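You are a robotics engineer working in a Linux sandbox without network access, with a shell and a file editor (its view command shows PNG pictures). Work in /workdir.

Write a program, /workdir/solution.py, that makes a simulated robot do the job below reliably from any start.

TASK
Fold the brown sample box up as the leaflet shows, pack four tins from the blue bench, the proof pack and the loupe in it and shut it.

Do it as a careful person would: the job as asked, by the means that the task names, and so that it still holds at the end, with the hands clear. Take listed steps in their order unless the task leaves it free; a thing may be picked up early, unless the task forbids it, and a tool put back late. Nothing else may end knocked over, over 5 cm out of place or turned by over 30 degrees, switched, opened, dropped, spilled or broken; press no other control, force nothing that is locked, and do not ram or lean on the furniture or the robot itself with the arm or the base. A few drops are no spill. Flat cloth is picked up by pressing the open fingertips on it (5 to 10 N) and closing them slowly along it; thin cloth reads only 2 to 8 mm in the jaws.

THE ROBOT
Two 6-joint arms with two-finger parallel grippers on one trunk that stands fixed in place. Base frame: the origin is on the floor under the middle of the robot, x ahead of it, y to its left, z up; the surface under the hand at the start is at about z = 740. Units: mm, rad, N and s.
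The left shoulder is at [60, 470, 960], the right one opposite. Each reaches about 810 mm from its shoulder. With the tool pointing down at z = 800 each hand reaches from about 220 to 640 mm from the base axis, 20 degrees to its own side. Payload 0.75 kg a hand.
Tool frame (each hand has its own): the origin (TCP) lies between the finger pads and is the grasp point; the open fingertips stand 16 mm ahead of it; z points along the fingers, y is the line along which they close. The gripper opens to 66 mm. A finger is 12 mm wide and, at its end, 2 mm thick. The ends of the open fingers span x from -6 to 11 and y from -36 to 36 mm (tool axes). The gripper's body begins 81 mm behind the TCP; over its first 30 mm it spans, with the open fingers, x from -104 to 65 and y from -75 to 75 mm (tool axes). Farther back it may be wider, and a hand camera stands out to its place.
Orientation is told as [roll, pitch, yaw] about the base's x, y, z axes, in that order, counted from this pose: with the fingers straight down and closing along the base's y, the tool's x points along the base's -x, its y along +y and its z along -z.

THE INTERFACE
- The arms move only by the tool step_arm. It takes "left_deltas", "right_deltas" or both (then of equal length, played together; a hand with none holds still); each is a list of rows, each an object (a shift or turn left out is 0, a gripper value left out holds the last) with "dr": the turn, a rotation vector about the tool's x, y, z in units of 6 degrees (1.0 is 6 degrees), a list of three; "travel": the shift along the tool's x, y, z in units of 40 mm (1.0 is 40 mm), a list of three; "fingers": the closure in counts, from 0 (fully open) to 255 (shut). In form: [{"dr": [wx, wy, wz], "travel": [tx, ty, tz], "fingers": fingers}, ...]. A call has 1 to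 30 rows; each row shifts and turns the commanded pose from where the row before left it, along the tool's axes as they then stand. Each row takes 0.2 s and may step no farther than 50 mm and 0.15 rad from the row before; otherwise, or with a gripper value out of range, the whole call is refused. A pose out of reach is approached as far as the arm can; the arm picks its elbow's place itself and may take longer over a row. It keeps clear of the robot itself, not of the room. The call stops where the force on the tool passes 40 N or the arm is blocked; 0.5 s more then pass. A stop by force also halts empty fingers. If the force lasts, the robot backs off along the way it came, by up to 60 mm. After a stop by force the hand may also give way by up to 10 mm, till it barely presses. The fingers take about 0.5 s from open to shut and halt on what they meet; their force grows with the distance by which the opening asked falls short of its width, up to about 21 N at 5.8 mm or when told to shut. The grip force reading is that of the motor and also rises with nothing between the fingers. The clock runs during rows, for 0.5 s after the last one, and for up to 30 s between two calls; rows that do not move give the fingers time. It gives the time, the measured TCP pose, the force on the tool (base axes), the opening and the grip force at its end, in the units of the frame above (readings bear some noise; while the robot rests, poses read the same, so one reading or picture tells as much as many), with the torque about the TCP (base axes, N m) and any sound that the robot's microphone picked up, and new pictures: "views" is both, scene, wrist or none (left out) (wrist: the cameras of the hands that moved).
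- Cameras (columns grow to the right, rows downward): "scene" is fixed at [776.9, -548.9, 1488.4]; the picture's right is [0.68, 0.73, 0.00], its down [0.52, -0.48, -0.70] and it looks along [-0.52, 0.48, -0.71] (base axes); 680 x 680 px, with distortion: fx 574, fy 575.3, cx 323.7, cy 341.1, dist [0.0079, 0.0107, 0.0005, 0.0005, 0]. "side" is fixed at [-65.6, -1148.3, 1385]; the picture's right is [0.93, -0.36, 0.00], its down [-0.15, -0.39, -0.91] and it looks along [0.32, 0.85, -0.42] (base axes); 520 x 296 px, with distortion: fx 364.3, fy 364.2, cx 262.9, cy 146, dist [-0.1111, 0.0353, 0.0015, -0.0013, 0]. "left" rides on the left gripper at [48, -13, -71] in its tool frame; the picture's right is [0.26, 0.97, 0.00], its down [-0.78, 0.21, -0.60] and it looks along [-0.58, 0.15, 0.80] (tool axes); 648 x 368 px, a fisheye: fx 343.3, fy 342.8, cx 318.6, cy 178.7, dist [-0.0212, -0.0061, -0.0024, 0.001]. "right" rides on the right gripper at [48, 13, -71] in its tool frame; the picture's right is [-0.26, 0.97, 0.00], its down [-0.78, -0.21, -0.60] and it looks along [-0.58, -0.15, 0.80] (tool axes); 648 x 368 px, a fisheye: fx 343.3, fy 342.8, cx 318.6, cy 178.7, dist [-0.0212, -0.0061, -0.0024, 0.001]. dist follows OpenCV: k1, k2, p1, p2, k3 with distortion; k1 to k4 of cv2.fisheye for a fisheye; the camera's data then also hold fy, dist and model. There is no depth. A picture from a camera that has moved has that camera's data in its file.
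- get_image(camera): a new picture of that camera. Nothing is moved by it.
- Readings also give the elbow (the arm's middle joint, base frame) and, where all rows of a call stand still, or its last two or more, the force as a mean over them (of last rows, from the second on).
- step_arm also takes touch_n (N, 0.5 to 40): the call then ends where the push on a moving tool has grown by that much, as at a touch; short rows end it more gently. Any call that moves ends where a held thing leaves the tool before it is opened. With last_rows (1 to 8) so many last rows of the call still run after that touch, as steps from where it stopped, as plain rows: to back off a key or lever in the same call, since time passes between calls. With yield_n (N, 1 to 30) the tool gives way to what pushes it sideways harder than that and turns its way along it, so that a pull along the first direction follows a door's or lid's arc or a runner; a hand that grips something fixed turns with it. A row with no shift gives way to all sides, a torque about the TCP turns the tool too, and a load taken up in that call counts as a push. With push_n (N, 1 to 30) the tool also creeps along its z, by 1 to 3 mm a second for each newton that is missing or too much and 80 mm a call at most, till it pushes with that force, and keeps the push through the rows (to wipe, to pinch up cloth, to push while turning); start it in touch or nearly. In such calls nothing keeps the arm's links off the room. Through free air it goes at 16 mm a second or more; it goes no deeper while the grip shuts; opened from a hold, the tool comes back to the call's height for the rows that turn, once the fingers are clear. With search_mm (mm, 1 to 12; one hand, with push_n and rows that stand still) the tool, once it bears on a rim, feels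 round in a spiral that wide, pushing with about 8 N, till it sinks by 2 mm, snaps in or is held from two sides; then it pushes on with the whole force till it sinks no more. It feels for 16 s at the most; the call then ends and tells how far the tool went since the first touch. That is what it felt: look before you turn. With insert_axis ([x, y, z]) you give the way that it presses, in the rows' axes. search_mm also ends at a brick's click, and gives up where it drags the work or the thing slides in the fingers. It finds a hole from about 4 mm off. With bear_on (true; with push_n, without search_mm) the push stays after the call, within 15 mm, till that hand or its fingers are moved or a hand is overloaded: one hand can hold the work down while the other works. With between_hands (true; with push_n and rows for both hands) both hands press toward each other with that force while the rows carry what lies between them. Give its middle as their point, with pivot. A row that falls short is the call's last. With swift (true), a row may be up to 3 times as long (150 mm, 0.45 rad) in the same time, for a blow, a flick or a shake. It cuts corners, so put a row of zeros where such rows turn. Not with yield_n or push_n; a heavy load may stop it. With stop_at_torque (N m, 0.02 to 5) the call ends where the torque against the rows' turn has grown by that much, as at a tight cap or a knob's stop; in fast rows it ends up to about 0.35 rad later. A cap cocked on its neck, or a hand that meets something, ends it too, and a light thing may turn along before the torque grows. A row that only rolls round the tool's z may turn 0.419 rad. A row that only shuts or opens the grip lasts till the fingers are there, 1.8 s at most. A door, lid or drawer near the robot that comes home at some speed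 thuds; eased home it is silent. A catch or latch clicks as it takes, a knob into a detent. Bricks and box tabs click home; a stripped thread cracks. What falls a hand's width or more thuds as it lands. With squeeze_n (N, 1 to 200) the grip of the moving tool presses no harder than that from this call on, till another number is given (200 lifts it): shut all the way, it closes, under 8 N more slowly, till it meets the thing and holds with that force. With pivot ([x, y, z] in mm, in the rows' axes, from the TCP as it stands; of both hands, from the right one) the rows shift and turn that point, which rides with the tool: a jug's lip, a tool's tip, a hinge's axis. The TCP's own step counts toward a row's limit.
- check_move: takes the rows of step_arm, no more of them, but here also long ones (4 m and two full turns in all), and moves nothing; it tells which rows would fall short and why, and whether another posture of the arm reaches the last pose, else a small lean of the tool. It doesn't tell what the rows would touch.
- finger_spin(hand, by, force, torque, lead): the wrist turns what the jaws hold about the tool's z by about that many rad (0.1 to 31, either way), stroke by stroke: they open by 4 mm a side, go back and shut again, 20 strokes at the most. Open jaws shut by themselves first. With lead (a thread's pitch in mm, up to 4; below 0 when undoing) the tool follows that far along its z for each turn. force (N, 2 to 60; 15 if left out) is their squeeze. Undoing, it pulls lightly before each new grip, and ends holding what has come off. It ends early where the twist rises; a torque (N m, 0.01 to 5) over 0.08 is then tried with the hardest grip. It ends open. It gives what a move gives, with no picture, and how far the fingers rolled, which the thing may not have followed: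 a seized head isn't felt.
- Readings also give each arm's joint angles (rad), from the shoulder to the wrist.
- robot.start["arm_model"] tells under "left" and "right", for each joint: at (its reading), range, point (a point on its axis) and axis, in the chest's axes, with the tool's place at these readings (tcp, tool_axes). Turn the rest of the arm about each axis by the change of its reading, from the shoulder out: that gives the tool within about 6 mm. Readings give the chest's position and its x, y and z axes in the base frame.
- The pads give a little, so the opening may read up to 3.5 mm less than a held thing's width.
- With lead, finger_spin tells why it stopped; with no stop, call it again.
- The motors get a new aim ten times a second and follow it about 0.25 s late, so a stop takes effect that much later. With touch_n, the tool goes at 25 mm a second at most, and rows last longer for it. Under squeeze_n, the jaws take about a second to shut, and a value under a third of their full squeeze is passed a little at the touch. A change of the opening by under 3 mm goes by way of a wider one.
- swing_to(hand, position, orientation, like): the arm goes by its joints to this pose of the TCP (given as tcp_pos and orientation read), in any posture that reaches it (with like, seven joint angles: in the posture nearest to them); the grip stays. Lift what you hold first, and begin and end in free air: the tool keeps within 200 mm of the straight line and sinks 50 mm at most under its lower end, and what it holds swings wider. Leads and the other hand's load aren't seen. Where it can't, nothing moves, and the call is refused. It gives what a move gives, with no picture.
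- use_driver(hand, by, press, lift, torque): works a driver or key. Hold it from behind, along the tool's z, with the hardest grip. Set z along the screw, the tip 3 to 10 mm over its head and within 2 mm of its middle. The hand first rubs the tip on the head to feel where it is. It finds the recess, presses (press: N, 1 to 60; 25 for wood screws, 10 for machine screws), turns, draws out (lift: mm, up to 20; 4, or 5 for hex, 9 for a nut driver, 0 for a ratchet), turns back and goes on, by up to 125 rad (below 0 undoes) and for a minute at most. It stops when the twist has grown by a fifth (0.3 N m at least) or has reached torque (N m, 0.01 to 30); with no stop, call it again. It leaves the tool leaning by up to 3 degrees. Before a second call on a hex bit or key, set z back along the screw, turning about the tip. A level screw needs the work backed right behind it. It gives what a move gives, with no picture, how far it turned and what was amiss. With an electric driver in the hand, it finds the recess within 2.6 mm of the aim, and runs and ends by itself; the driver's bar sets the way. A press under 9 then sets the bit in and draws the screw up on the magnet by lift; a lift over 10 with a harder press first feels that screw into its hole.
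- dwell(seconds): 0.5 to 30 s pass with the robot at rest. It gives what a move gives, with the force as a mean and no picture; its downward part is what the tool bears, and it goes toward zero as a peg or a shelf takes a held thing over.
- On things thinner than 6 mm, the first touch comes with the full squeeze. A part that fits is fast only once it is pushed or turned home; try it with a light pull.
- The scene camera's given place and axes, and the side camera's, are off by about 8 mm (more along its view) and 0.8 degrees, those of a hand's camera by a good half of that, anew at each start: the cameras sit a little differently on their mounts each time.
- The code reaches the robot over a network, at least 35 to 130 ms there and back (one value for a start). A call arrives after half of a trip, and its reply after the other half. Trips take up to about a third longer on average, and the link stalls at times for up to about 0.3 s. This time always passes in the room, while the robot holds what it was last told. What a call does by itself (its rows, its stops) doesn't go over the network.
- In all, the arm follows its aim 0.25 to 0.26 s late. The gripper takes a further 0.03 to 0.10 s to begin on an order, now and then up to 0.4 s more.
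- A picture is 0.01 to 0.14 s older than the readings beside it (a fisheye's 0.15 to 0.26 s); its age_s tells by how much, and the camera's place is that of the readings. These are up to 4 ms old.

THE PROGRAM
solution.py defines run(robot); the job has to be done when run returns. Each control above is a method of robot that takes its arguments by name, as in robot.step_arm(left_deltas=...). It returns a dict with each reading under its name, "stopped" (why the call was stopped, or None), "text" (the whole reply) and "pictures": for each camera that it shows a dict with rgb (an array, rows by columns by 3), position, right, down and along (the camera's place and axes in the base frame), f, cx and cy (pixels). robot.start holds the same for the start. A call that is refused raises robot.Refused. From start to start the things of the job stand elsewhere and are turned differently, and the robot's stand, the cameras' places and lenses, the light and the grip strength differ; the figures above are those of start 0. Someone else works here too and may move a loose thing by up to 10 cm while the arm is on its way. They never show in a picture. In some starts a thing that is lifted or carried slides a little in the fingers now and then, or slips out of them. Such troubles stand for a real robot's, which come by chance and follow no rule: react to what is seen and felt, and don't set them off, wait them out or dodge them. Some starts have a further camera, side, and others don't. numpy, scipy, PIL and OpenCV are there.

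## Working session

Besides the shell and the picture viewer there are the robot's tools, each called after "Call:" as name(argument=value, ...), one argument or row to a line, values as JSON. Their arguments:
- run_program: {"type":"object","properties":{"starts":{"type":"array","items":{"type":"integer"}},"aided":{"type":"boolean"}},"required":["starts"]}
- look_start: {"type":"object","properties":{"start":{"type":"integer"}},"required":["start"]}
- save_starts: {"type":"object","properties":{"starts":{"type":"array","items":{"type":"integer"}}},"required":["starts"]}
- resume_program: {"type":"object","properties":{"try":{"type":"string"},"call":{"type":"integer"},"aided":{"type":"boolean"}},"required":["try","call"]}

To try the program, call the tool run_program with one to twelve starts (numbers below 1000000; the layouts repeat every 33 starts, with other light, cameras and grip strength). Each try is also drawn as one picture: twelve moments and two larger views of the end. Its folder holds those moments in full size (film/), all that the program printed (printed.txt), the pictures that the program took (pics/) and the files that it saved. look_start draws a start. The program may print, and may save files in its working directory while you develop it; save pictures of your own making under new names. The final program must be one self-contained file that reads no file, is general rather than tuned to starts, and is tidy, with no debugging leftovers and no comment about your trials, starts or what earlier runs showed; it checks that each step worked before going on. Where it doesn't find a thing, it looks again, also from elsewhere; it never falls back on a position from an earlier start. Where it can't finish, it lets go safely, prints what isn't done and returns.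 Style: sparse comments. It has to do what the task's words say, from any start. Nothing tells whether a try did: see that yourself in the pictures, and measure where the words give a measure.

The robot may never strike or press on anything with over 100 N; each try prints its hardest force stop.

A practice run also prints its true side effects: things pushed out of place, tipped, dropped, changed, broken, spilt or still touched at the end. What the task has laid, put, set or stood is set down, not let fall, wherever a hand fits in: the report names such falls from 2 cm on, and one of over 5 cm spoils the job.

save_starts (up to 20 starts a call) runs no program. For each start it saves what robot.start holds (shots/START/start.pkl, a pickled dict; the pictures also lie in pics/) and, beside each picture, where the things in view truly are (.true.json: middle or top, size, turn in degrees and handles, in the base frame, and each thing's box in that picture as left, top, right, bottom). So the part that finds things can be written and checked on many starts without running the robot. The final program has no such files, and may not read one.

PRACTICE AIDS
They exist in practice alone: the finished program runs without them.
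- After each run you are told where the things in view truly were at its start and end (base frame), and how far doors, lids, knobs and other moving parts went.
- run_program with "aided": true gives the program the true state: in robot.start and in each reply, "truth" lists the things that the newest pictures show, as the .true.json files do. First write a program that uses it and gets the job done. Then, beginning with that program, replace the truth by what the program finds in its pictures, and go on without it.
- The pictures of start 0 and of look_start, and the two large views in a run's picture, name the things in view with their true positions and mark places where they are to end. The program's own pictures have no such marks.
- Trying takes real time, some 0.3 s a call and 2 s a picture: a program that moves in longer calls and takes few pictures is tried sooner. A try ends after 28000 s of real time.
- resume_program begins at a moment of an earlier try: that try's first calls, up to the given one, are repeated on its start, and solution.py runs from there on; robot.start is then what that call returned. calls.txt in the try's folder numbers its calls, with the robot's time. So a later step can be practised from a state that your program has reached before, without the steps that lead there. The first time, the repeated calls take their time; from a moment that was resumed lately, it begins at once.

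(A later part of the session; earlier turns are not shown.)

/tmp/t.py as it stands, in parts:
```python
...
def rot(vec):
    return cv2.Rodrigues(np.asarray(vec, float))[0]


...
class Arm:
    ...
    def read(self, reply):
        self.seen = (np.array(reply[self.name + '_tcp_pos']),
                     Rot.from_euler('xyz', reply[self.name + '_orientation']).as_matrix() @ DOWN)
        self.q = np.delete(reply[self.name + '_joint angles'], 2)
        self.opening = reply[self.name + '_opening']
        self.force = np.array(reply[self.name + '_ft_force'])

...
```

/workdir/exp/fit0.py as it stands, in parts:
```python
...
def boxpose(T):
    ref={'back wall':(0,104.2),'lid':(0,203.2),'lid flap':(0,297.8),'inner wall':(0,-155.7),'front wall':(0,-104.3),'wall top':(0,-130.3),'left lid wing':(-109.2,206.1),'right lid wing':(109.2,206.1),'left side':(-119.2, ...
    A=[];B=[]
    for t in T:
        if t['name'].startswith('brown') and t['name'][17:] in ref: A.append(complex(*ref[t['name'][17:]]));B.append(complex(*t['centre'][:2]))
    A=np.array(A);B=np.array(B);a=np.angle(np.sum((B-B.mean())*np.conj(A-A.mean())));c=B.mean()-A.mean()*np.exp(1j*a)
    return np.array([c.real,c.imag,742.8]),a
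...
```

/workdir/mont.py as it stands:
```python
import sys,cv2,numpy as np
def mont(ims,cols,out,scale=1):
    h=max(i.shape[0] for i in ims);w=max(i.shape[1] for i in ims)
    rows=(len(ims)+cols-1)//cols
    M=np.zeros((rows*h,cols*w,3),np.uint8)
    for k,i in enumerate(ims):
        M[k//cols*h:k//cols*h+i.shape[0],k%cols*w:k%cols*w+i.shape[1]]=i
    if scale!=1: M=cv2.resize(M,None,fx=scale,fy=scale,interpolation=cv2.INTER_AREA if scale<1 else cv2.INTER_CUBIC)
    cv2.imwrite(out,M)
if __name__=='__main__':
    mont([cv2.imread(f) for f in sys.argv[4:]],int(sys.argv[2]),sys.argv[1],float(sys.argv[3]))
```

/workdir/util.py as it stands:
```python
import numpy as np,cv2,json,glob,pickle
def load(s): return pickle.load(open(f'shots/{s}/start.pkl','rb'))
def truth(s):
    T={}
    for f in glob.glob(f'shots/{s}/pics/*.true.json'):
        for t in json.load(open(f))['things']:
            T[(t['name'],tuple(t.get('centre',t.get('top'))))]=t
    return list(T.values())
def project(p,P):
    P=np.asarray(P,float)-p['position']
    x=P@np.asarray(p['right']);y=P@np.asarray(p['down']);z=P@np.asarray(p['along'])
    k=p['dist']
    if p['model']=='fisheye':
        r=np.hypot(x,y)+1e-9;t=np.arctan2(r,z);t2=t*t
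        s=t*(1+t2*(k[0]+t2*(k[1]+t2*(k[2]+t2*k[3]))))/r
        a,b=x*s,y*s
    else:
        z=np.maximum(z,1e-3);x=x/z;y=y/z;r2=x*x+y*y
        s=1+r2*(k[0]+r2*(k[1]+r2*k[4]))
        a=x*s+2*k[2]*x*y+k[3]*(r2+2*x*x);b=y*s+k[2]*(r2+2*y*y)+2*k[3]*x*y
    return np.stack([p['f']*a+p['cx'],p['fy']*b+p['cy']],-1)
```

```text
truly, at the start (base frame, mm): brown sample box middle [401.0, -100.0, 741.0], turned -7.0 degrees; tin middle [353.0, 257.0, 749.0], turned -160.0 degrees; brown sample box inside top [401.0, -98.0, 743.0], turned -7.0 degrees; tin middle [328.0, -355.0, 749.0], turned -96.0 degrees; tin middle [481.0, 353.0, 749.0], turned -58.0 degrees; tin middle [575.0, -290.0, 749.0], turned -62.0 degrees; proof pack middle [475.0, -388.0, 749.0], turned -69.0 degrees; loupe middle [435.0, 276.0, 749.0], turned 3.0 degrees; brown sample box left lid wing middle [319.0, 119.0, 741.0], turned to 0.0 degrees (shut 90.0, open 0.0); brown sample box front wall middle [387.0, -203.0, 741.0], turned to -0.0 degrees (shut 90.0, open 0.0); brown sample box wall top middle [384.0, -229.0, 741.0], turned to -0.0 degrees (shut 90.0, open 0.0); brown sample box inner wall middle [380.0, -254.0, 741.0], turned to 0.0 degrees (shut 90.0, open 0.0); brown sample box lid middle [427.0, 102.0, 741.0], turned to 0.0 degrees (shut 90.0, open 0.0); brown sample box left front ear middle [269.0, -190.0, 741.0], turned to -0.0 degrees (shut 90.0, open 0.0); brown sample box left back ear middle [296.0, 19.0, 741.0], turned to 0.0 degrees (shut 90.0, open 0.0); brown sample box lid flap middle [439.0, 196.0, 741.0], turned to 0.0 degrees (shut 90.0, open 0.0)
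truly, at the end (base frame, mm): brown sample box middle [401.0, -100.0, 741.0], turned -7.0 degrees; tin middle [353.0, 257.0, 749.0], turned -160.0 degrees; brown sample box inside top [401.0, -98.0, 743.0], turned -7.0 degrees; tin middle [328.0, -355.0, 749.0], turned -96.0 degrees; tin middle [481.0, 353.0, 749.0], turned -58.0 degrees; tin middle [575.0, -290.0, 749.0], turned -62.0 degrees; proof pack middle [475.0, -388.0, 749.0], turned -69.0 degrees; loupe middle [435.0, 276.0, 749.0], turned 3.0 degrees; brown sample box inner wall middle [380.0, -254.0, 741.0], turned to 0.0 degrees (shut 90.0, open 0.0); brown sample box wall top middle [384.0, -229.0, 741.0], turned to -0.0 degrees (shut 90.0, open 0.0); scrap tray middle [460.0, 475.0, 752.0], turned -93.0 degrees; brown sample box left front ear middle [269.0, -190.0, 741.0], turned to -0.0 degrees (shut 90.0, open 0.0); brown sample box front wall middle [387.0, -203.0, 741.0], turned to -0.0 degrees (shut 90.0, open 0.0); cover knob middle [470.0, 628.0, 824.0], turned -90.0 degrees; brown sample box lid flap middle [439.0, 196.0, 741.0], turned to 0.0 degrees (shut 90.0, open 0.0); brown sample box right front ear middle [505.0, -221.0, 741.0], turned to -0.0 degrees (shut 90.0, open 0.0)
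truly, parts that move: brown sample box left lid wing turns from 90 (shut) to 0 (open) degrees: 0 at the start, 0 to 0 on the way, 0 at the end; brown sample box front wall turns from 90 (shut) to 0 (open) degrees: -0 at the start, -0 to -0 on the way, -0 at the end; brown sample box wall top turns from 90 (shut) to 0 (open) degrees: -0 at the start, -0 to -0 on the way, -0 at the end; brown sample box inner wall turns from 90 (shut) to 0 (open) degrees: 0 at the start, 0 to 0 on the way, 0 at the end; brown sample box lid turns from 90 (shut) to 0 (open) degrees: 0 at the start, 0 to 0 on the way, 0 at the end; brown sample box left front ear turns from 90 (shut) to 0 (open) degrees: -0 at the start, -0 to -0 on the way, -0 at the end; brown sample box left back ear turns from 90 (shut) to 0 (open) degrees: 0 at the start, 0 to 0 on the way, 0 at the end; brown sample box lid flap turns from 90 (shut) to 0 (open) degrees: 0 at the start, 0 to 0 on the way, 0 at the end

start 37: the program ran to its end; ended at 58 s after 27 calls; force stops 0; side effects: none; picture: runs/046_start37/film.png
truly, at the start (base frame, mm): brown sample box middle [478.0, -78.0, 741.0], turned 17.0 degrees; tin middle [621.0, 284.0, 749.0], turned -37.0 degrees; brown sample box inside top [478.0, -76.0, 743.0], turned 17.0 degrees; tin middle [306.0, -177.0, 749.0], turned -115.0 degrees; tin middle [549.0, -310.0, 749.0], turned -103.0 degrees; tin middle [361.0, 309.0, 749.0], turned -89.0 degrees; proof pack middle [386.0, -289.0, 749.0], turned -155.0 degrees; loupe middle [433.0, 379.0, 749.0], turned 171.0 degrees; brown sample box left side middle [364.0, -113.0, 741.0], turned to 0.0 degrees (shut 90.0, open 0.0); brown sample box left lid wing middle [313.0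, 87.0, 741.0], turned to 0.0 degrees (shut 90.0, open 0.0); brown sample box left back ear middle [334.0, -14.0, 741.0], turned to 0.0 degrees (shut 90.0, open 0.0); brown sample box lid middle [418.0, 117.0, 741.0], turned to 0.0 degrees (shut 90.0, open 0.0); brown sample box lid flap middle [391.0, 207.0, 741.0], turned to 0.0 degrees (shut 90.0, open 0.0); brown sample box left front ear middle [396.0, -215.0, 741.0], turned to -0.0 degrees (shut 90.0, open 0.0); brown sample box back wall middle [448.0, 22.0, 741.0], turned to -0.0 degrees (shut 90.0, open 0.0); brown sample box front wall middle [509.0, -177.0, 741.0], turned to -0.0 degrees (shut 90.0, open 0.0)
truly, at the end (base frame, mm): brown sample box middle [478.0, -78.0, 741.0], turned 17.0 degrees; tin middle [621.0, 284.0, 749.0], turned -37.0 degrees; brown sample box inside top [478.0, -76.0, 743.0], turned 17.0 degrees; tin middle [306.0, -177.0, 749.0], turned -115.0 degrees; tin middle [549.0, -310.0, 749.0], turned -103.0 degrees; tin middle [361.0, 309.0, 749.0], turned -89.0 degrees; proof pack middle [386.0, -289.0, 749.0], turned -155.0 degrees; loupe middle [433.0, 379.0, 749.0], turned 171.0 degrees; brown sample box left front ear middle [396.0, -215.0, 741.0], turned to -0.0 degrees (shut 90.0, open 0.0); brown sample box lid flap middle [391.0, 207.0, 741.0], turned to 0.0 degrees (shut 90.0, open 0.0); scrap tray middle [460.0, 525.0, 752.0], turned -93.0 degrees; brown sample box inner wall middle [524.0, -226.0, 741.0], turned to 0.0 degrees (shut 90.0, open 0.0); brown sample box left side middle [364.0, -113.0, 741.0], turned to 0.0 degrees (shut 90.0, open 0.0); cover knob middle [470.0, 678.0, 824.0], turned -90.0 degrees; brown sample box wall top middle [517.0, -202.0, 741.0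], turned to -0.0 degrees (shut 90.0, open 0.0); brown sample box front wall middle [509.0, -177.0, 741.0], turned to -0.0 degrees (shut 90.0, open 0.0)
truly, parts that move: brown sample box left side turns from 90 (shut) to 0 (open) degrees: 0 at the start, 0 to 0 on the way, 0 at the end; brown sample box left lid wing turns from 90 (shut) to 0 (open) degrees: 0 at the start, 0 to 0 on the way, 0 at the end; brown sample box left back ear turns from 90 (shut) to 0 (open) degrees: 0 at the start, 0 to 0 on the way, 0 at the end; brown sample box lid turns from 90 (shut) to 0 (open) degrees: 0 at the start, 0 to 0 on the way, 0 at the end; brown sample box lid flap turns from 90 (shut) to 0 (open) degrees: 0 at the start, 0 to 0 on the way, 0 at the end; brown sample box left front ear turns from 90 (shut) to 0 (open) degrees: -0 at the start, -0 to -0 on the way, -0 at the end; brown sample box back wall turns from 90 (shut) to 0 (open) degrees: -0 at the start, -0 to -0 on the way, -0 at the end; brown sample box front wall turns from 90 (shut) to 0 (open) degrees: -0 at the start, -0 to -0 on the way, -0 at the end

start 38: the program ran to its end; ended at 58 s after 27 calls; force stops 0; side effects: none; picture: runs/046_start38/film.png
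truly, at the start (base frame, mm): brown sample box middle [344.0, 69.0, 741.0], turned -27.0 degrees; tin middle [412.0, -143.0, 749.0], turned 97.0 degrees; brown sample box inside top [344.0, 70.0, 743.0], turned -27.0 degrees; tin middle [535.0, 429.0, 749.0], turned 126.0 degrees; tin middle [482.0, -207.0, 749.0], turned -85.0 degrees; tin middle [289.0, 405.0, 749.0], turned 49.0 degrees; proof pack middle [305.0, -250.0, 749.0], turned -128.0 degrees; loupe middle [433.0, 432.0, 749.0], turned -152.0 degrees; brown sample box lid middle [437.0, 250.0, 741.0], turned to -0.0 degrees (shut 90.0, open 0.0); brown sample box left lid wing middle [341.0, 302.0, 741.0], turned to 0.0 degrees (shut 90.0, open 0.0); brown sample box back wall middle [391.0, 162.0, 741.0], turned to -0.0 degrees (shut 90.0, open 0.0); brown sample box left back ear middle [285.0, 215.0, 741.0], turned to 0.0 degrees (shut 90.0, open 0.0); brown sample box lid flap middle [480.0, 334.0, 741.0], turned to 0.0 degrees (shut 90.0, open 0.0); brown sample box right lid wing middle [535.0, 202.0, 741.0], turned to 0.0 degrees (shut 90.0, open 0.0); brown sample box right back ear middle [497.0, 107.0, 742.0], turned to 0.0 degrees (shut 90.0, open 0.0); brown sample box wall top middle [284.0, -47.0, 741.0], turned to 0.0 degrees (shut 90.0, open 0.0)
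truly, at the end (base frame, mm): brown sample box middle [344.0, 69.0, 741.0], turned -27.0 degrees; tin middle [412.0, -143.0, 749.0], turned 97.0 degrees; brown sample box inside top [344.0, 70.0, 743.0], turned -27.0 degrees; tin middle [535.0, 429.0, 749.0], turned 126.0 degrees; tin middle [482.0, -207.0, 749.0], turned -85.0 degrees; tin middle [289.0, 405.0, 749.0], turned 49.0 degrees; proof pack middle [305.0, -250.0, 749.0], turned -128.0 degrees; loupe middle [433.0, 432.0, 749.0], turned -152.0 degrees; brown sample box left lid wing middle [341.0, 302.0, 741.0], turned to 0.0 degrees (shut 90.0, open 0.0); brown sample box left back ear middle [285.0, 215.0, 741.0], turned to 0.0 degrees (shut 90.0, open 0.0); brown sample box lid flap middle [480.0, 334.0, 741.0], turned to 0.0 degrees (shut 90.0, open 0.0); brown sample box lid middle [437.0, 250.0, 741.0], turned to -0.0 degrees (shut 90.0, open 0.0); scrap tray middle [410.0, 575.0, 752.0], turned -93.0 degrees; brown sample box back wall middle [391.0, 162.0, 741.0], turned to -0.0 degrees (shut 90.0, open 0.0); brown sample box left side middle [238.0, 123.0, 741.0], turned to 0.0 degrees (shut 90.0, open 0.0); brown sample box right lid wing middle [535.0, 202.0, 741.0], turned to 0.0 degrees (shut 90.0, open 0.0)
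truly, parts that move: brown sample box lid turns from 90 (shut) to 0 (open) degrees: -0 at the start, -0 to -0 on the way, -0 at the end; brown sample box left lid wing turns from 90 (shut) to 0 (open) degrees: 0 at the start, 0 to 0 on the way, 0 at the end; brown sample box back wall turns from 90 (shut) to 0 (open) degrees: -0 at the start, -0 to -0 on the way, -0 at the end; brown sample box left back ear turns from 90 (shut) to 0 (open) degrees: 0 at the start, 0 to 0 on the way, 0 at the end; brown sample box lid flap turns from 90 (shut) to 0 (open) degrees: 0 at the start, 0 to 0 on the way, 0 at the end; brown sample box right lid wing turns from 90 (shut) to 0 (open) degrees: 0 at the start, 0 to 0 on the way, 0 at the end; brown sample box right back ear turns from 90 (shut) to 0 (open) degrees: 0 at the start, 0 to 0 on the way, 0 at the end; brown sample box wall top turns from 90 (shut) to 0 (open) degrees: 0 at the start, 0 to 0 on the way, 0 at the end

start 39: the program ran to its end; ended at 60 s after 27 calls; force stops 0; side effects: none; picture: runs/046_start39/film.png
truly, at the start (base frame, mm): brown sample box middle [395.0, 62.0, 741.0], turned -11.0 degrees; tin middle [562.0, 471.0, 749.0], turned 85.0 degrees; brown sample box inside top [395.0, 63.0, 743.0], turned -11.0 degrees; tin middle [488.0, 460.0, 749.0], turned -28.0 degrees; tin middle [361.0, -196.0, 749.0], turned 87.0 degrees; tin middle [554.0, -180.0, 749.0], turned -7.0 degrees; proof pack middle [437.0, -246.0, 749.0], turned 16.0 degrees; loupe middle [391.0, 458.0, 749.0], turned 125.0 degrees; brown sample box left lid wing middle [329.0, 285.0, 741.0], turned to 0.0 degrees (shut 90.0, open 0.0); brown sample box left back ear middle [299.0, 187.0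, 741.0], turned to 0.0 degrees (shut 90.0, open 0.0); brown sample box lid middle [435.0, 261.0, 741.0], turned to 0.0 degrees (shut 90.0, open 0.0); brown sample box left front ear middle [257.0, -19.0, 741.0], turned to -0.0 degrees (shut 90.0, open 0.0); brown sample box back wall middle [415.0, 164.0, 741.0], turned to -0.0 degrees (shut 90.0, open 0.0); brown sample box front wall middle [374.0, -41.0, 741.0], turned to -0.0 degrees (shut 90.0, open 0.0); brown sample box wall top middle [369.0, -66.0, 741.0], turned to -0.0 degrees (shut 90.0, open 0.0); brown sample box left side middle [278.0, 85.0, 741.0], turned to 0.0 degrees (shut 90.0, open 0.0)
truly, at the end (base frame, mm): brown sample box middle [395.0, 62.0, 741.0], turned -11.0 degrees; tin middle [562.0, 471.0, 749.0], turned 85.0 degrees; brown sample box inside top [395.0, 63.0, 743.0], turned -11.0 degrees; tin middle [488.0, 460.0, 749.0], turned -28.0 degrees; tin middle [361.0, -196.0, 749.0], turned 87.0 degrees; tin middle [554.0, -180.0, 749.0], turned -7.0 degrees; proof pack middle [437.0, -246.0, 749.0], turned 16.0 degrees; loupe middle [391.0, 458.0, 749.0], turned 125.0 degrees; brown sample box left lid wing middle [329.0, 285.0, 741.0], turned to 0.0 degrees (shut 90.0, open 0.0); brown sample box lid flap middle [454.0, 353.0, 741.0], turned to 0.0 degrees (shut 90.0, open 0.0); brown sample box lid middle [435.0, 261.0, 741.0], turned to 0.0 degrees (shut 90.0, open 0.0); brown sample box left back ear middle [299.0, 187.0, 741.0], turned to 0.0 degrees (shut 90.0, open 0.0); brown sample box back wall middle [415.0, 164.0, 741.0], turned to -0.0 degrees (shut 90.0, open 0.0); brown sample box right lid wing middle [543.0, 242.0, 741.0], turned to 0.0 degrees (shut 90.0, open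 0.0); brown sample box inner wall middle [364.0, -91.0, 741.0], turned to 0.0 degrees (shut 90.0, open 0.0); scrap tray middle [460.0, 625.0, 752.0], turned -93.0 degrees
truly, parts that move: brown sample box left lid wing turns from 90 (shut) to 0 (open) degrees: 0 at the start, 0 to 0 on the way, 0 at the end; brown sample box left back ear turns from 90 (shut) to 0 (open) degrees: 0 at the start, 0 to 0 on the way, 0 at the end; brown sample box lid turns from 90 (shut) to 0 (open) degrees: 0 at the start, 0 to 0 on the way, 0 at the end; brown sample box left front ear turns from 90 (shut) to 0 (open) degrees: -0 at the start, -0 to -0 on the way, -0 at the end; brown sample box back wall turns from 90 (shut) to 0 (open) degrees: -0 at the start, -0 to -0 on the way, -0 at the end; brown sample box front wall turns from 90 (shut) to 0 (open) degrees: -0 at the start, -0 to -0 on the way, -0 at the end; brown sample box wall top turns from 90 (shut) to 0 (open) degrees: -0 at the start, -0 to -0 on the way, -0 at the end; brown sample box left side turns from 90 (shut) to 0 (open) degrees: 0 at the start, 0 to 0 on the way, 0 at the end

start 40: the program ran to its end; ended at 58 s after 27 calls; force stops 0; side effects: none; picture: runs/046_start40/film.png
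truly, at the start (base frame, mm): brown sample box middle [403.0, -24.0, 741.0], turned 16.0 degrees; tin middle [531.0, 290.0, 749.0], turned 142.0 degrees; brown sample box inside top [403.0, -22.0, 743.0], turned 16.0 degrees; tin middle [421.0, 328.0, 749.0], turned -118.0 degrees; tin middle [303.0, -222.0, 749.0], turned 82.0 degrees; tin middle [470.0, -241.0, 749.0], turned -42.0 degrees; proof pack middle [541.0, -270.0, 749.0], turned -94.0 degrees; loupe middle [323.0, 421.0, 749.0], turned -98.0 degrees; brown sample box lid middle [348.0, 172.0, 741.0], turned to -0.0 degrees (shut 90.0, open 0.0); brown sample box lid flap middle [322.0, 263.0, 741.0], turned to 0.0 degrees (shut 90.0, open 0.0); brown sample box right lid wing middle [452.0, 205.0, 741.0], turned to 0.0 degrees (shut 90.0, open 0.0); brown sample box back wall middle [375.0, 77.0, 741.0], turned to -0.0 degrees (shut 90.0, open 0.0); brown sample box left lid wing middle [242.0, 145.0, 741.0], turned to 0.0 degrees (shut 90.0, open 0.0); brown sample box right back ear middle [489.0, 109.0, 741.0], turned to 0.0 degrees (shut 90.0, open 0.0); brown sample box left side middle [288.0, -56.0, 741.0], turned to 0.0 degrees (shut 90.0, open 0.0); brown sample box left front ear middle [318.0, -159.0, 741.0], turned to -0.0 degrees (shut 90.0, open 0.0)
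truly, at the end (base frame, mm): brown sample box middle [403.0, -24.0, 741.0], turned 16.0 degrees; tin middle [531.0, 290.0, 749.0], turned 142.0 degrees; brown sample box inside top [403.0, -22.0, 743.0], turned 16.0 degrees; tin middle [421.0, 328.0, 749.0], turned -118.0 degrees; tin middle [303.0, -222.0, 749.0], turned 82.0 degrees; tin middle [470.0, -241.0, 749.0], turned -42.0 degrees; proof pack middle [541.0, -270.0, 749.0], turned -94.0 degrees; loupe middle [323.0, 421.0, 749.0], turned -98.0 degrees; brown sample box lid flap middle [322.0, 263.0, 741.0], turned to 0.0 degrees (shut 90.0, open 0.0); brown sample box lid middle [348.0, 172.0, 741.0], turned to -0.0 degrees (shut 90.0, open 0.0); brown sample box left front ear middle [318.0, -159.0, 741.0], turned to -0.0 degrees (shut 90.0, open 0.0); brown sample box right lid wing middle [452.0, 205.0, 741.0], turned to 0.0 degrees (shut 90.0, open 0.0); scrap tray middle [460.0, 575.0, 752.0], turned -93.0 degrees; brown sample box left lid wing middle [242.0, 145.0, 741.0], turned to 0.0 degrees (shut 90.0, open 0.0); brown sample box inner wall middle [445.0, -173.0, 741.0], turned to 0.0 degrees (shut 90.0, open 0.0); brown sample box wall top middle [438.0, -149.0, 741.0], turned to -0.0 degrees (shut 90.0, open 0.0)
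truly, parts that move: brown sample box lid turns from 90 (shut) to 0 (open) degrees: -0 at the start, -0 to -0 on the way, -0 at the end; brown sample box lid flap turns from 90 (shut) to 0 (open) degrees: 0 at the start, 0 to 0 on the way, 0 at the end; brown sample box right lid wing turns from 90 (shut) to 0 (open) degrees: 0 at the start, 0 to 0 on the way, 0 at the end; brown sample box back wall turns from 90 (shut) to 0 (open) degrees: -0 at the start, -0 to -0 on the way, -0 at the end; brown sample box left lid wing turns from 90 (shut) to 0 (open) degrees: 0 at the start, 0 to 0 on the way, 0 at the end; brown sample box right back ear turns from 90 (shut) to 0 (open) degrees: 0 at the start, 0 to 0 on the way, 0 at the end; brown sample box left side turns from 90 (shut) to 0 (open) degrees: 0 at the start, 0 to 0 on the way, 0 at the end; brown sample box left front ear turns from 90 (shut) to 0 (open) degrees: -0 at the start, -0 to -0 on the way, -0 at the end

start 41: the program ran to its end; ended at 57 s after 27 calls; force stops 0; side effects: none; picture: runs/046_start41/film.png
truly, at the start (base frame, mm): brown sample box middle [436.0, 38.0, 741.0], turned -1.0 degrees; tin middle [524.0, -239.0, 749.0], turned -79.0 degrees; brown sample box inside top [436.0, 40.0, 743.0], turned -1.0 degrees; tin middle [450.0, -228.0, 749.0], turned -77.0 degrees; tin middle [379.0, 418.0, 749.0], turned -120.0 degrees; tin middle [461.0, 431.0, 749.0], turned -23.0 degrees; proof pack middle [374.0, -276.0, 749.0], turned 5.0 degrees; loupe middle [685.0, 339.0, 749.0], turned 85.0 degrees; brown sample box left lid wing middle [330.0, 246.0, 741.0], turned to 0.0 degrees (shut 90.0, open 0.0); brown sample box left back ear middle [319.0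, 144.0, 741.0], turned to 0.0 degrees (shut 90.0, open 0.0); brown sample box lid middle [439.0, 241.0, 741.0], turned to 0.0 degrees (shut 90.0, open 0.0); brown sample box left front ear middle [315.0, -67.0, 741.0], turned to -0.0 degrees (shut 90.0, open 0.0); brown sample box back wall middle [437.0, 142.0, 741.0], turned to -0.0 degrees (shut 90.0, open 0.0); brown sample box inner wall middle [433.0, -118.0, 741.0], turned to 0.0 degrees (shut 90.0, open 0.0); brown sample box wall top middle [433.0, -92.0, 741.0], turned to -0.0 degrees (shut 90.0, open 0.0); brown sample box front wall middle [434.0, -66.0, 741.0], turned to -0.0 degrees (shut 90.0, open 0.0)
truly, at the end (base frame, mm): brown sample box middle [436.0, 38.0, 741.0], turned -1.0 degrees; tin middle [524.0, -239.0, 749.0], turned -79.0 degrees; brown sample box inside top [436.0, 40.0, 743.0], turned -1.0 degrees; tin middle [450.0, -228.0, 749.0], turned -77.0 degrees; tin middle [379.0, 418.0, 749.0], turned -120.0 degrees; tin middle [461.0, 431.0, 749.0], turned -23.0 degrees; proof pack middle [374.0, -276.0, 749.0], turned 5.0 degrees; loupe middle [685.0, 339.0, 749.0], turned 85.0 degrees; brown sample box left lid wing middle [330.0, 246.0, 741.0], turned to 0.0 degrees (shut 90.0, open 0.0); brown sample box lid flap middle [441.0, 336.0, 741.0], turned to 0.0 degrees (shut 90.0, open 0.0); brown sample box lid middle [439.0, 241.0, 741.0], turned to 0.0 degrees (shut 90.0, open 0.0); brown sample box left back ear middle [319.0, 144.0, 741.0], turned to 0.0 degrees (shut 90.0, open 0.0); brown sample box back wall middle [437.0, 142.0, 741.0], turned to -0.0 degrees (shut 90.0, open 0.0); brown sample box right lid wing middle [548.0, 242.0, 741.0], turned to 0.0 degrees (shut 90.0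, open 0.0); scrap tray middle [510.0, 575.0, 752.0], turned -93.0 degrees; brown sample box inner wall middle [433.0, -118.0, 741.0], turned to 0.0 degrees (shut 90.0, open 0.0)
truly, parts that move: brown sample box left lid wing turns from 90 (shut) to 0 (open) degrees: 0 at the start, 0 to 0 on the way, 0 at the end; brown sample box left back ear turns from 90 (shut) to 0 (open) degrees: 0 at the start, 0 to 0 on the way, 0 at the end; brown sample box lid turns from 90 (shut) to 0 (open) degrees: 0 at the start, 0 to 0 on the way, 0 at the end; brown sample box left front ear turns from 90 (shut) to 0 (open) degrees: -0 at the start, -0 to -0 on the way, -0 at the end; brown sample box back wall turns from 90 (shut) to 0 (open) degrees: -0 at the start, -0 to -0 on the way, -0 at the end; brown sample box inner wall turns from 90 (shut) to 0 (open) degrees: 0 at the start, 0 to 0 on the way, 0 at the end; brown sample box wall top turns from 90 (shut) to 0 (open) degrees: -0 at the start, -0 to -0 on the way, -0 at the end; brown sample box front wall turns from 90 (shut) to 0 (open) degrees: -0 at the start, -0 to -0 on the way, -0 at the end

start 42: the program ran to its end; ended at 57 s after 27 calls; force stops 0; side effects: none; picture: runs/046_start42/film.png
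truly, at the start (base frame, mm): brown sample box middle [402.0, 24.0, 741.0], turned -34.0 degrees; tin middle [539.0, -272.0, 749.0], turned 26.0 degrees; brown sample box inside top [403.0, 25.0, 743.0], turned -34.0 degrees; tin middle [515.0, 409.0, 749.0], turned -36.0 degrees; tin middle [302.0, 278.0, 749.0], turned -175.0 degrees; tin middle [278.0, -181.0, 749.0], turned -61.0 degrees; proof pack middle [293.0, -299.0, 749.0], turned 29.0 degrees; loupe middle [285.0, 373.0, 749.0], turned -5.0 degrees; brown sample box left back ear middle [362.0, 176.0, 741.0], turned to 0.0 degrees (shut 90.0, open 0.0); brown sample box left lid wing middle [427.0, 256.0, 741.0], turned to 0.0 degrees (shut 90.0, open 0.0); brown sample box inner wall middle [315.0, -105.0, 741.0], turned to 0.0 degrees (shut 90.0, open 0.0); brown sample box back wall middle [461.0, 110.0, 741.0], turned to -0.0 degrees (shut 90.0, open 0.0); brown sample box left side middle [304.0, 91.0, 741.0], turned to 0.0 degrees (shut 90.0, open 0.0); brown sample box wall top middle [329.0, -84.0, 741.0], turned to -0.0 degrees (shut 90.0, open 0.0); brown sample box front wall middle [344.0, -63.0, 741.0], turned to -0.0 degrees (shut 90.0, open 0.0); brown sample box lid middle [516.0, 192.0, 741.0], turned to 0.0 degrees (shut 90.0, open 0.0)
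truly, at the end (base frame, mm): brown sample box middle [402.0, 24.0, 741.0], turned -34.0 degrees; tin middle [539.0, -272.0, 749.0], turned 26.0 degrees; brown sample box inside top [403.0, 25.0, 743.0], turned -34.0 degrees; tin middle [515.0, 409.0, 749.0], turned -36.0 degrees; tin middle [302.0, 278.0, 749.0], turned -175.0 degrees; tin middle [278.0, -181.0, 749.0], turned -61.0 degrees; proof pack middle [293.0, -299.0, 749.0], turned 29.0 degrees; loupe middle [285.0, 373.0, 749.0], turned -5.0 degrees; brown sample box left lid wing middle [427.0, 256.0, 741.0], turned to 0.0 degrees (shut 90.0, open 0.0); brown sample box left back ear middle [362.0, 176.0, 741.0], turned to 0.0 degrees (shut 90.0, open 0.0); scrap tray middle [410.0, 575.0, 752.0], turned -93.0 degrees; brown sample box inner wall middle [315.0, -105.0, 741.0], turned to 0.0 degrees (shut 90.0, open 0.0); brown sample box right front ear middle [441.0, -131.0, 741.0], turned to -0.0 degrees (shut 90.0, open 0.0); brown sample box lid middle [516.0, 192.0, 741.0], turned to 0.0 degrees (shut 90.0, open 0.0); brown sample box left side middle [304.0, 91.0, 741.0], turned to 0.0 degrees (shut 90.0, open 0.0); brown sample box lid flap middle [569.0, 271.0, 741.0], turned to 0.0 degrees (shut 90.0, open 0.0)
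truly, parts that move: brown sample box left back ear turns from 90 (shut) to 0 (open) degrees: 0 at the start, 0 to 0 on the way, 0 at the end; brown sample box left lid wing turns from 90 (shut) to 0 (open) degrees: 0 at the start, 0 to 0 on the way, 0 at the end; brown sample box inner wall turns from 90 (shut) to 0 (open) degrees: 0 at the start, 0 to 0 on the way, 0 at the end; brown sample box back wall turns from 90 (shut) to 0 (open) degrees: -0 at the start, -0 to -0 on the way, -0 at the end; brown sample box left side turns from 90 (shut) to 0 (open) degrees: 0 at the start, 0 to 0 on the way, 0 at the end; brown sample box wall top turns from 90 (shut) to 0 (open) degrees: -0 at the start, -0 to -0 on the way, -0 at the end; brown sample box front wall turns from 90 (shut) to 0 (open) degrees: -0 at the start, -0 to -0 on the way, -0 at the end; brown sample box lid turns from 90 (shut) to 0 (open) degrees: 0 at the start, 0 to 0 on the way, 0 at the end

start 43: the program ran to its end; ended at 58 s after 27 calls; force stops 0; side effects: none; picture: runs/046_start43/film.png
truly, at the start (base frame, mm): brown sample box middle [436.0, 19.0, 741.0], turned 29.0 degrees; tin middle [389.0, -225.0, 749.0], turned -172.0 degrees; brown sample box inside top [435.0, 20.0, 743.0], turned 29.0 degrees; tin middle [566.0, -263.0, 749.0], turned -61.0 degrees; tin middle [309.0, 397.0, 749.0], turned -81.0 degrees; tin middle [565.0, 314.0, 749.0], turned -72.0 degrees; proof pack middle [404.0, -308.0, 749.0], turned 78.0 degrees; loupe middle [406.0, 395.0, 749.0], turned -40.0 degrees; brown sample box left side middle [332.0, -40.0, 741.0], turned to 0.0 degrees (shut 90.0, open 0.0); brown sample box left back ear middle [281.0, 51.0, 741.0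], turned to 0.0 degrees (shut 90.0, open 0.0); brown sample box left front ear middle [385.0, -133.0, 741.0], turned to -0.0 degrees (shut 90.0, open 0.0); brown sample box back wall middle [385.0, 110.0, 741.0], turned to -0.0 degrees (shut 90.0, open 0.0); brown sample box front wall middle [487.0, -72.0, 741.0], turned to -0.0 degrees (shut 90.0, open 0.0); brown sample box left lid wing middle [239.0, 145.0, 741.0], turned to 0.0 degrees (shut 90.0, open 0.0); brown sample box wall top middle [500.0, -95.0, 741.0], turned to -0.0 degrees (shut 90.0, open 0.0); brown sample box lid middle [336.0, 196.0, 741.0], turned to -0.0 degrees (shut 90.0, open 0.0)
truly, at the end (base frame, mm): brown sample box middle [436.0, 19.0, 741.0], turned 29.0 degrees; tin middle [389.0, -225.0, 749.0], turned -172.0 degrees; brown sample box inside top [435.0, 20.0, 743.0], turned 29.0 degrees; tin middle [566.0, -263.0, 749.0], turned -61.0 degrees; tin middle [309.0, 397.0, 749.0], turned -81.0 degrees; tin middle [565.0, 314.0, 749.0], turned -72.0 degrees; proof pack middle [404.0, -308.0, 749.0], turned 78.0 degrees; loupe middle [406.0, 395.0, 749.0], turned -40.0 degrees; brown sample box lid flap middle [289.0, 278.0, 741.0], turned to 0.0 degrees (shut 90.0, open 0.0); brown sample box right lid wing middle [430.0, 252.0, 741.0], turned to 0.0 degrees (shut 90.0, open 0.0); brown sample box lid middle [336.0, 196.0, 741.0], turned to -0.0 degrees (shut 90.0, open 0.0); scrap tray middle [460.0, 525.0, 752.0], turned -93.0 degrees; brown sample box left lid wing middle [239.0, 145.0, 741.0], turned to 0.0 degrees (shut 90.0, open 0.0); brown sample box left front ear middle [385.0, -133.0, 741.0], turned to -0.0 degrees (shut 90.0, open 0.0); cover knob middle [470.0, 678.0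, 824.0], turned -90.0 degrees; brown sample box back wall middle [385.0, 110.0, 741.0], turned to -0.0 degrees (shut 90.0, open 0.0)
truly, parts that move: brown sample box left side turns from 90 (shut) to 0 (open) degrees: 0 at the start, 0 to 0 on the way, 0 at the end; brown sample box left back ear turns from 90 (shut) to 0 (open) degrees: 0 at the start, 0 to 0 on the way, 0 at the end; brown sample box left front ear turns from 90 (shut) to 0 (open) degrees: -0 at the start, -0 to -0 on the way, -0 at the end; brown sample box back wall turns from 90 (shut) to 0 (open) degrees: -0 at the start, -0 to -0 on the way, -0 at the end; brown sample box front wall turns from 90 (shut) to 0 (open) degrees: -0 at the start, -0 to -0 on the way, -0 at the end; brown sample box left lid wing turns from 90 (shut) to 0 (open) degrees: 0 at the start, 0 to 0 on the way, 0 at the end; brown sample box wall top turns from 90 (shut) to 0 (open) degrees: -0 at the start, -0 to -0 on the way, -0 at the end; brown sample box lid turns from 90 (shut) to 0 (open) degrees: -0 at the start, -0 to -0 on the way, -0 at the end
```

```bash
cd /workdir
python3 - <<'E'
import pickle,cv2
from mont import mont
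L=pickle.load(open('runs/046_start35/log.pkl','rb'))
mont([l[1]['pictures'][l[0]]['rgb'][...,::-1] for l in L[:24]],4,'view/a.png',.6)
E
```

```text
(no output)
```

View /workdir/view/a.png

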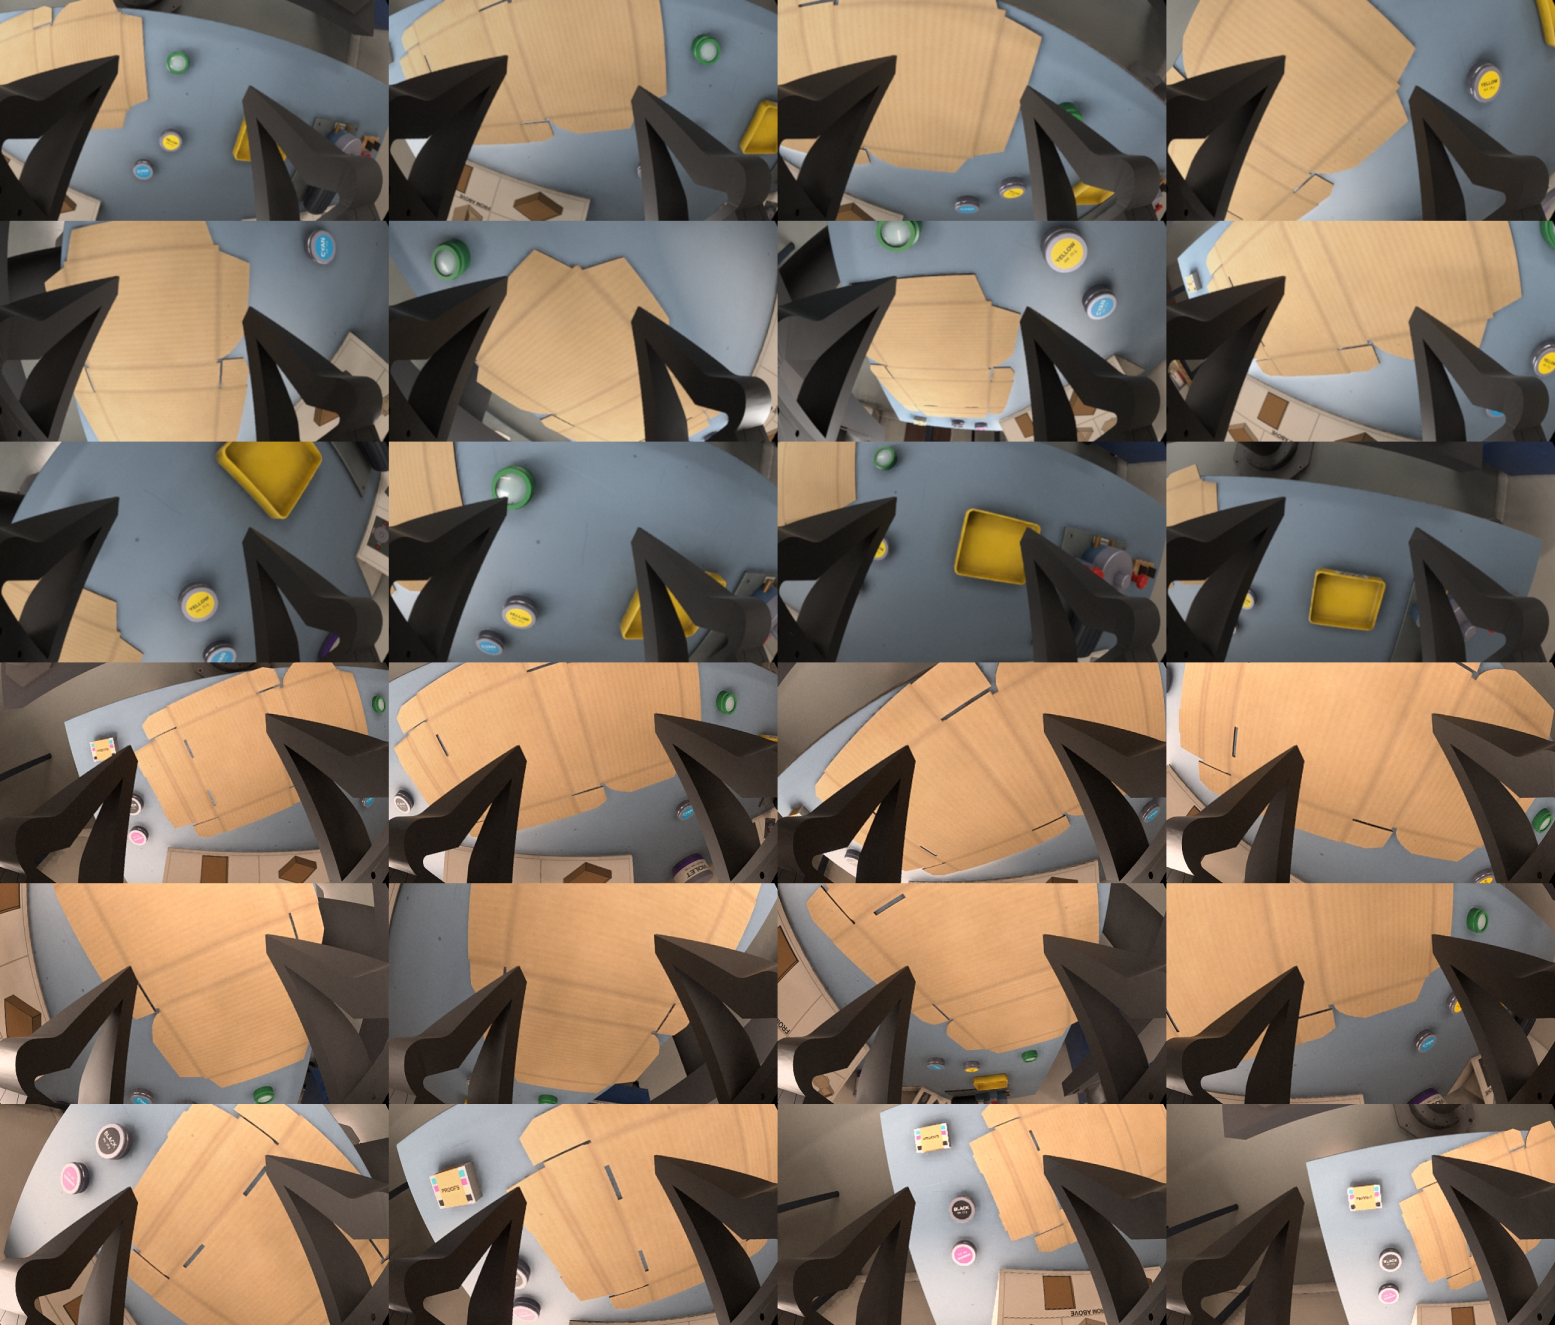

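```bash
cd /workdir && python3 - <<'E'
import pickle,cv2,numpy as np
from mont import mont
from util import *
ims=[]
for s in range(33):
    S=load(s)
    for h in('left','right'): ims.append(S['pictures'][h]['rgb'][...,::-1])
mont(ims,8,'view/a.png',.36)
E
```

```text
(no output)
```

View /workdir/view/a.png

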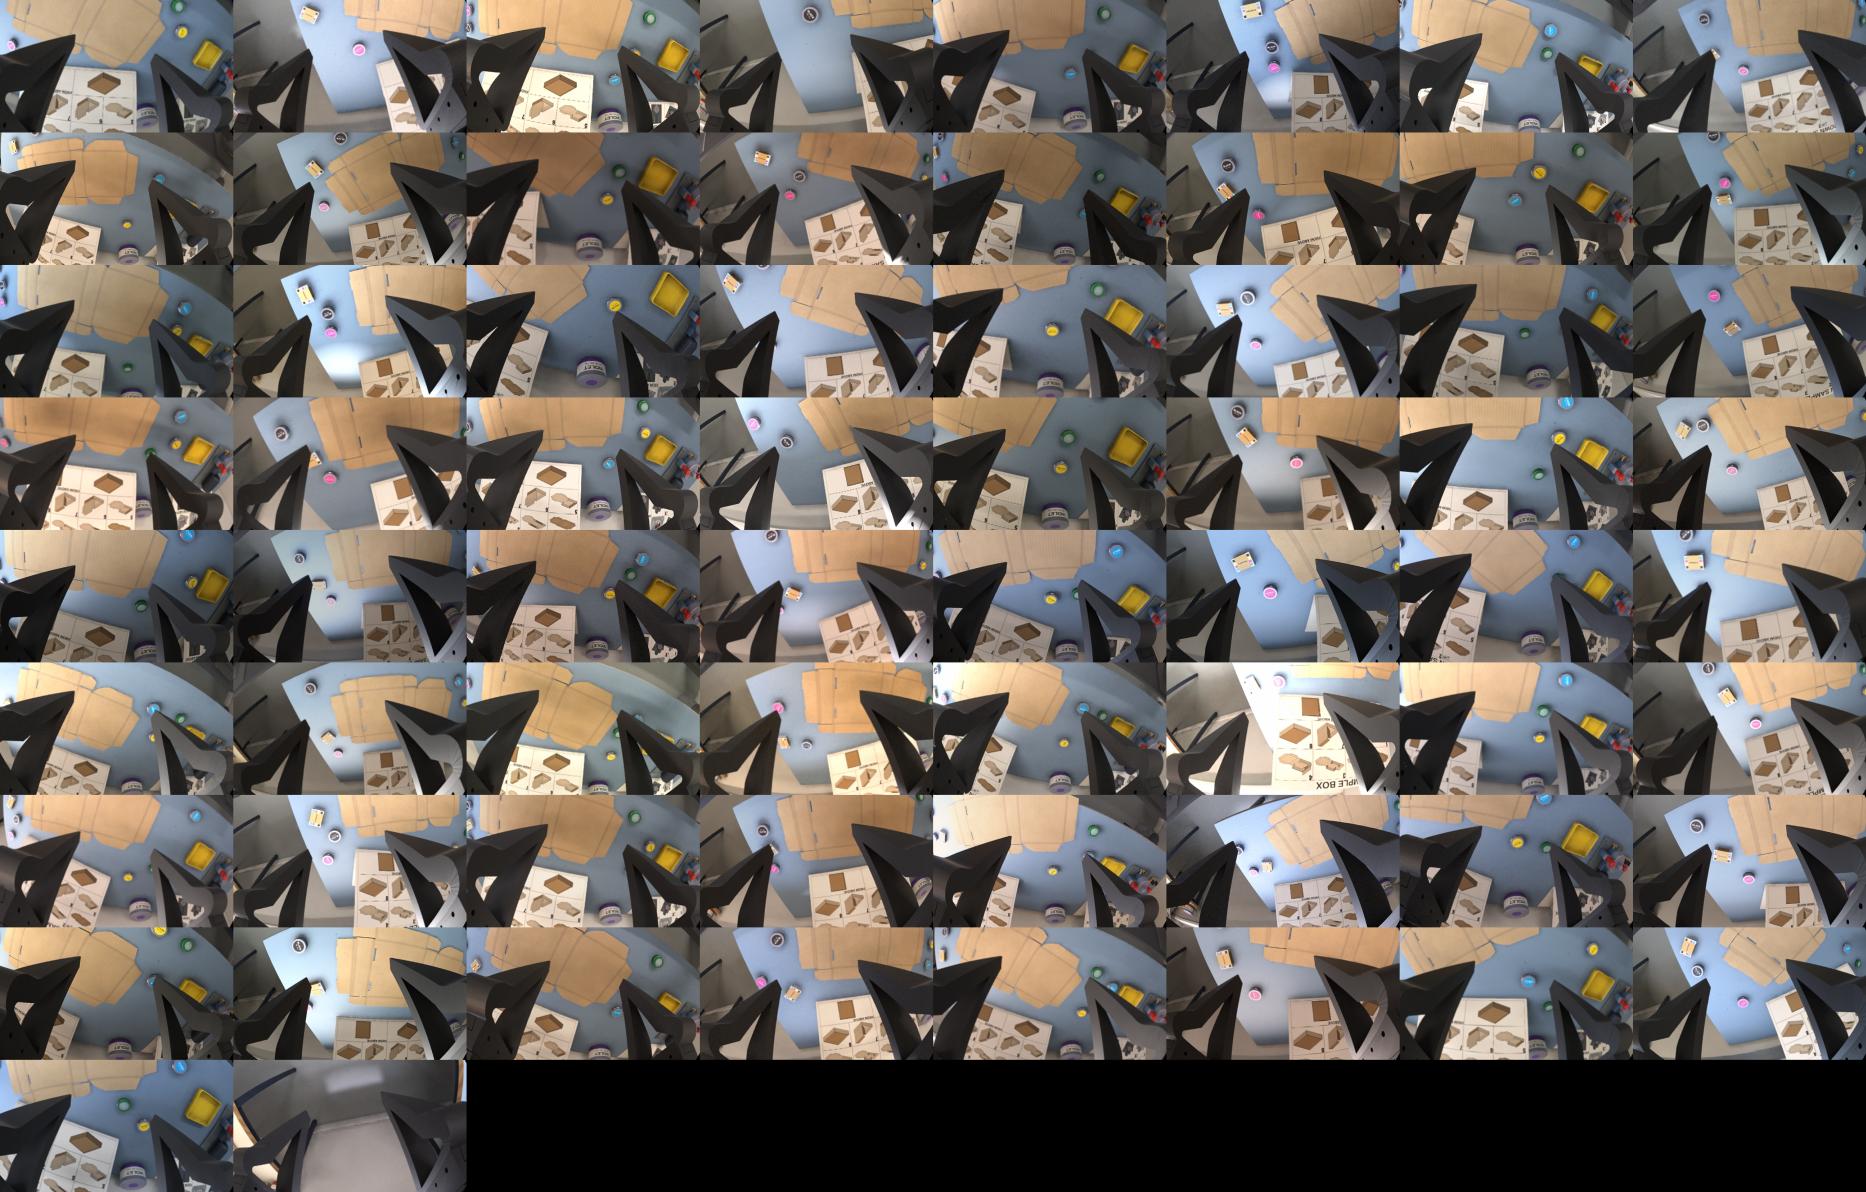

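```bash
cd /workdir && python3 - <<'E'
from util import *
exec(open('exp/fit0.py').read().split("if __name__")[0])
S=load(32);print({k:v for k,v in S.items() if k.startswith(('left','right'))})
A=np.array([np.r_[load(s)['left_tcp_pos'],load(s)['right_tcp_pos'],load(s)['left_orientation'],load(s)['right_orientation']] for s in range(32)]);print(A.min(0),A.max(0))
R={}
for s in range(33):
    S=load(s);c,a=boxpose(truth(s));B=rot(Z*a)
    u,v=np.meshgrid(np.arange(-70,70,5),np.arange(-140,260,5));P=np.c_[u.ravel(),v.ravel(),0*u.ravel()]@B.T+c
    u,v=np.meshgrid(np.arange(330,560,5),np.r_[np.arange(-270,-225,5),np.arange(360,420,5)]+c[1]);Q=np.c_[u.ravel(),v.ravel(),740+0*u.ravel()]
    for h,p in S['pictures'].items():
        o=[]
        for W in(P,Q):
            x=project(p,W).astype(int);im=p['rgb'];ok=(x[:,0]>=0)&(x[:,1]>=0)&(x[:,0]<im.shape[1])&(x[:,1]<im.shape[0]);C=im[x[ok,1],x[ok,0]].astype(float)
            C=C[(C.max(1)>75)&((C[:,0]>C[:,2]*1.1) if W is P else True)]
            o.append(np.r_[np.median(np.log((C[:,0]+1)/(C[:,2]+1))),np.median(np.log((C[:,1]+1)/np.sqrt((C[:,0]+1)*(C[:,2]+1)))),np.median(C.max(1))] if len(C)>50 else np.full(3,np.nan))
        R.setdefault(h,[]).append(np.r_[o[0],o[1],o[0]-o[1]])
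for h,v in R.items(): print(h);print(np.nanpercentile(v,[0,10,50,90,100],axis=0).round(2))
E
```

```text
{'left_tcp_pos': [433.1, 302.4, 1006.0], 'left_orientation': [0.009, 0.012, -0.002], 'left_ft_force': [-0.1, -0.2, 0.2], 'left_torque': [0.03, 0.04, 0.0], 'left_opening': 65.9, 'left_grasp_force': 0.0, 'left_joint angles': [0.422, 0.188, 0.0, 1.508, -0.002, 1.461, 0.421], 'left_elbow': [163.9, 422.9, 1244.1], 'right_tcp_pos': [370.7, -652.1, 933.8], 'right_orientation': [0.012, 0.026, 0.0], 'right_ft_force': [0.6, -0.4, 0.2], 'right_torque': [0.03, 0.0, 0.01], 'right_opening': 65.9, 'right_grasp_force': 0.2, 'right_joint angles': [-0.529, 0.103, 0.0, 1.874, -0.003, 1.194, -0.527], 'right_elbow': [137.9, -514.8, 1252.0]}
[ 271.5     41.7    968.4    266.7   -339.9    965.       0.005    0.007   -0.007   -0.016    0.007    0.002] [ 449.     325.9   1066.9    443.6    -35.    1075.5      0.016    0.016    0.      -0.003    0.014    0.007]
scene
[[  0.19   0.   114.    -0.45  -0.03  93.     0.61   0.02 -84.  ]
 [  0.32   0.02 143.8   -0.38  -0.02 106.4    0.63   0.03  -3.8 ]
 [  0.46   0.03 175.    -0.21  -0.01 142.     0.68   0.04  42.  ]
 [  0.61   0.06 198.8   -0.12   0.02 163.7    0.78   0.05  64.6 ]
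 [  0.67   0.09 223.    -0.05   0.02 223.     0.91   0.07  80.  ]]
right
[[  0.27   0.   144.    -0.38  -0.03 105.     0.55   0.02 -78.  ]
 [  0.35   0.02 152.    -0.31  -0.02 133.4    0.58   0.03 -35.  ]
 [  0.46   0.04 194.    -0.2   -0.   194.     0.67   0.04  -7.  ]
 [  0.62   0.06 228.    -0.06   0.01 236.7    0.77   0.05  45.  ]
 [  0.67   0.07 245.     0.     0.03 255.     0.91   0.06  63.  ]]
left
[[  0.28   0.   129.    -0.41  -0.02  87.     0.45   0.02 -32.5 ]
 [  0.3    0.02 174.2   -0.32  -0.02 100.     0.62   0.02  41.2 ]
 [  0.45   0.03 194.    -0.19  -0.   139.     0.67   0.04  61.  ]
 [  0.61   0.06 237.8   -0.12   0.02 164.     0.74   0.05  90.  ]
 [  0.67   0.08 254.    -0.08   0.03 222.5    0.79   0.05 107.  ]]
side
[[  0.28   0.   115.    -0.32  -0.03  95.     0.48   0.03 -15.  ]
 [  0.33   0.01 153.    -0.29  -0.02 102.4    0.58   0.03  11.  ]
 [  0.47   0.03 182.    -0.2   -0.   128.     0.68   0.04  49.  ]
 [  0.62   0.06 202.6   -0.08   0.01 168.9    0.73   0.05  65.  ]
 [  0.68   0.07 238.    -0.06   0.02 242.5    0.77   0.06  75.  ]]
```

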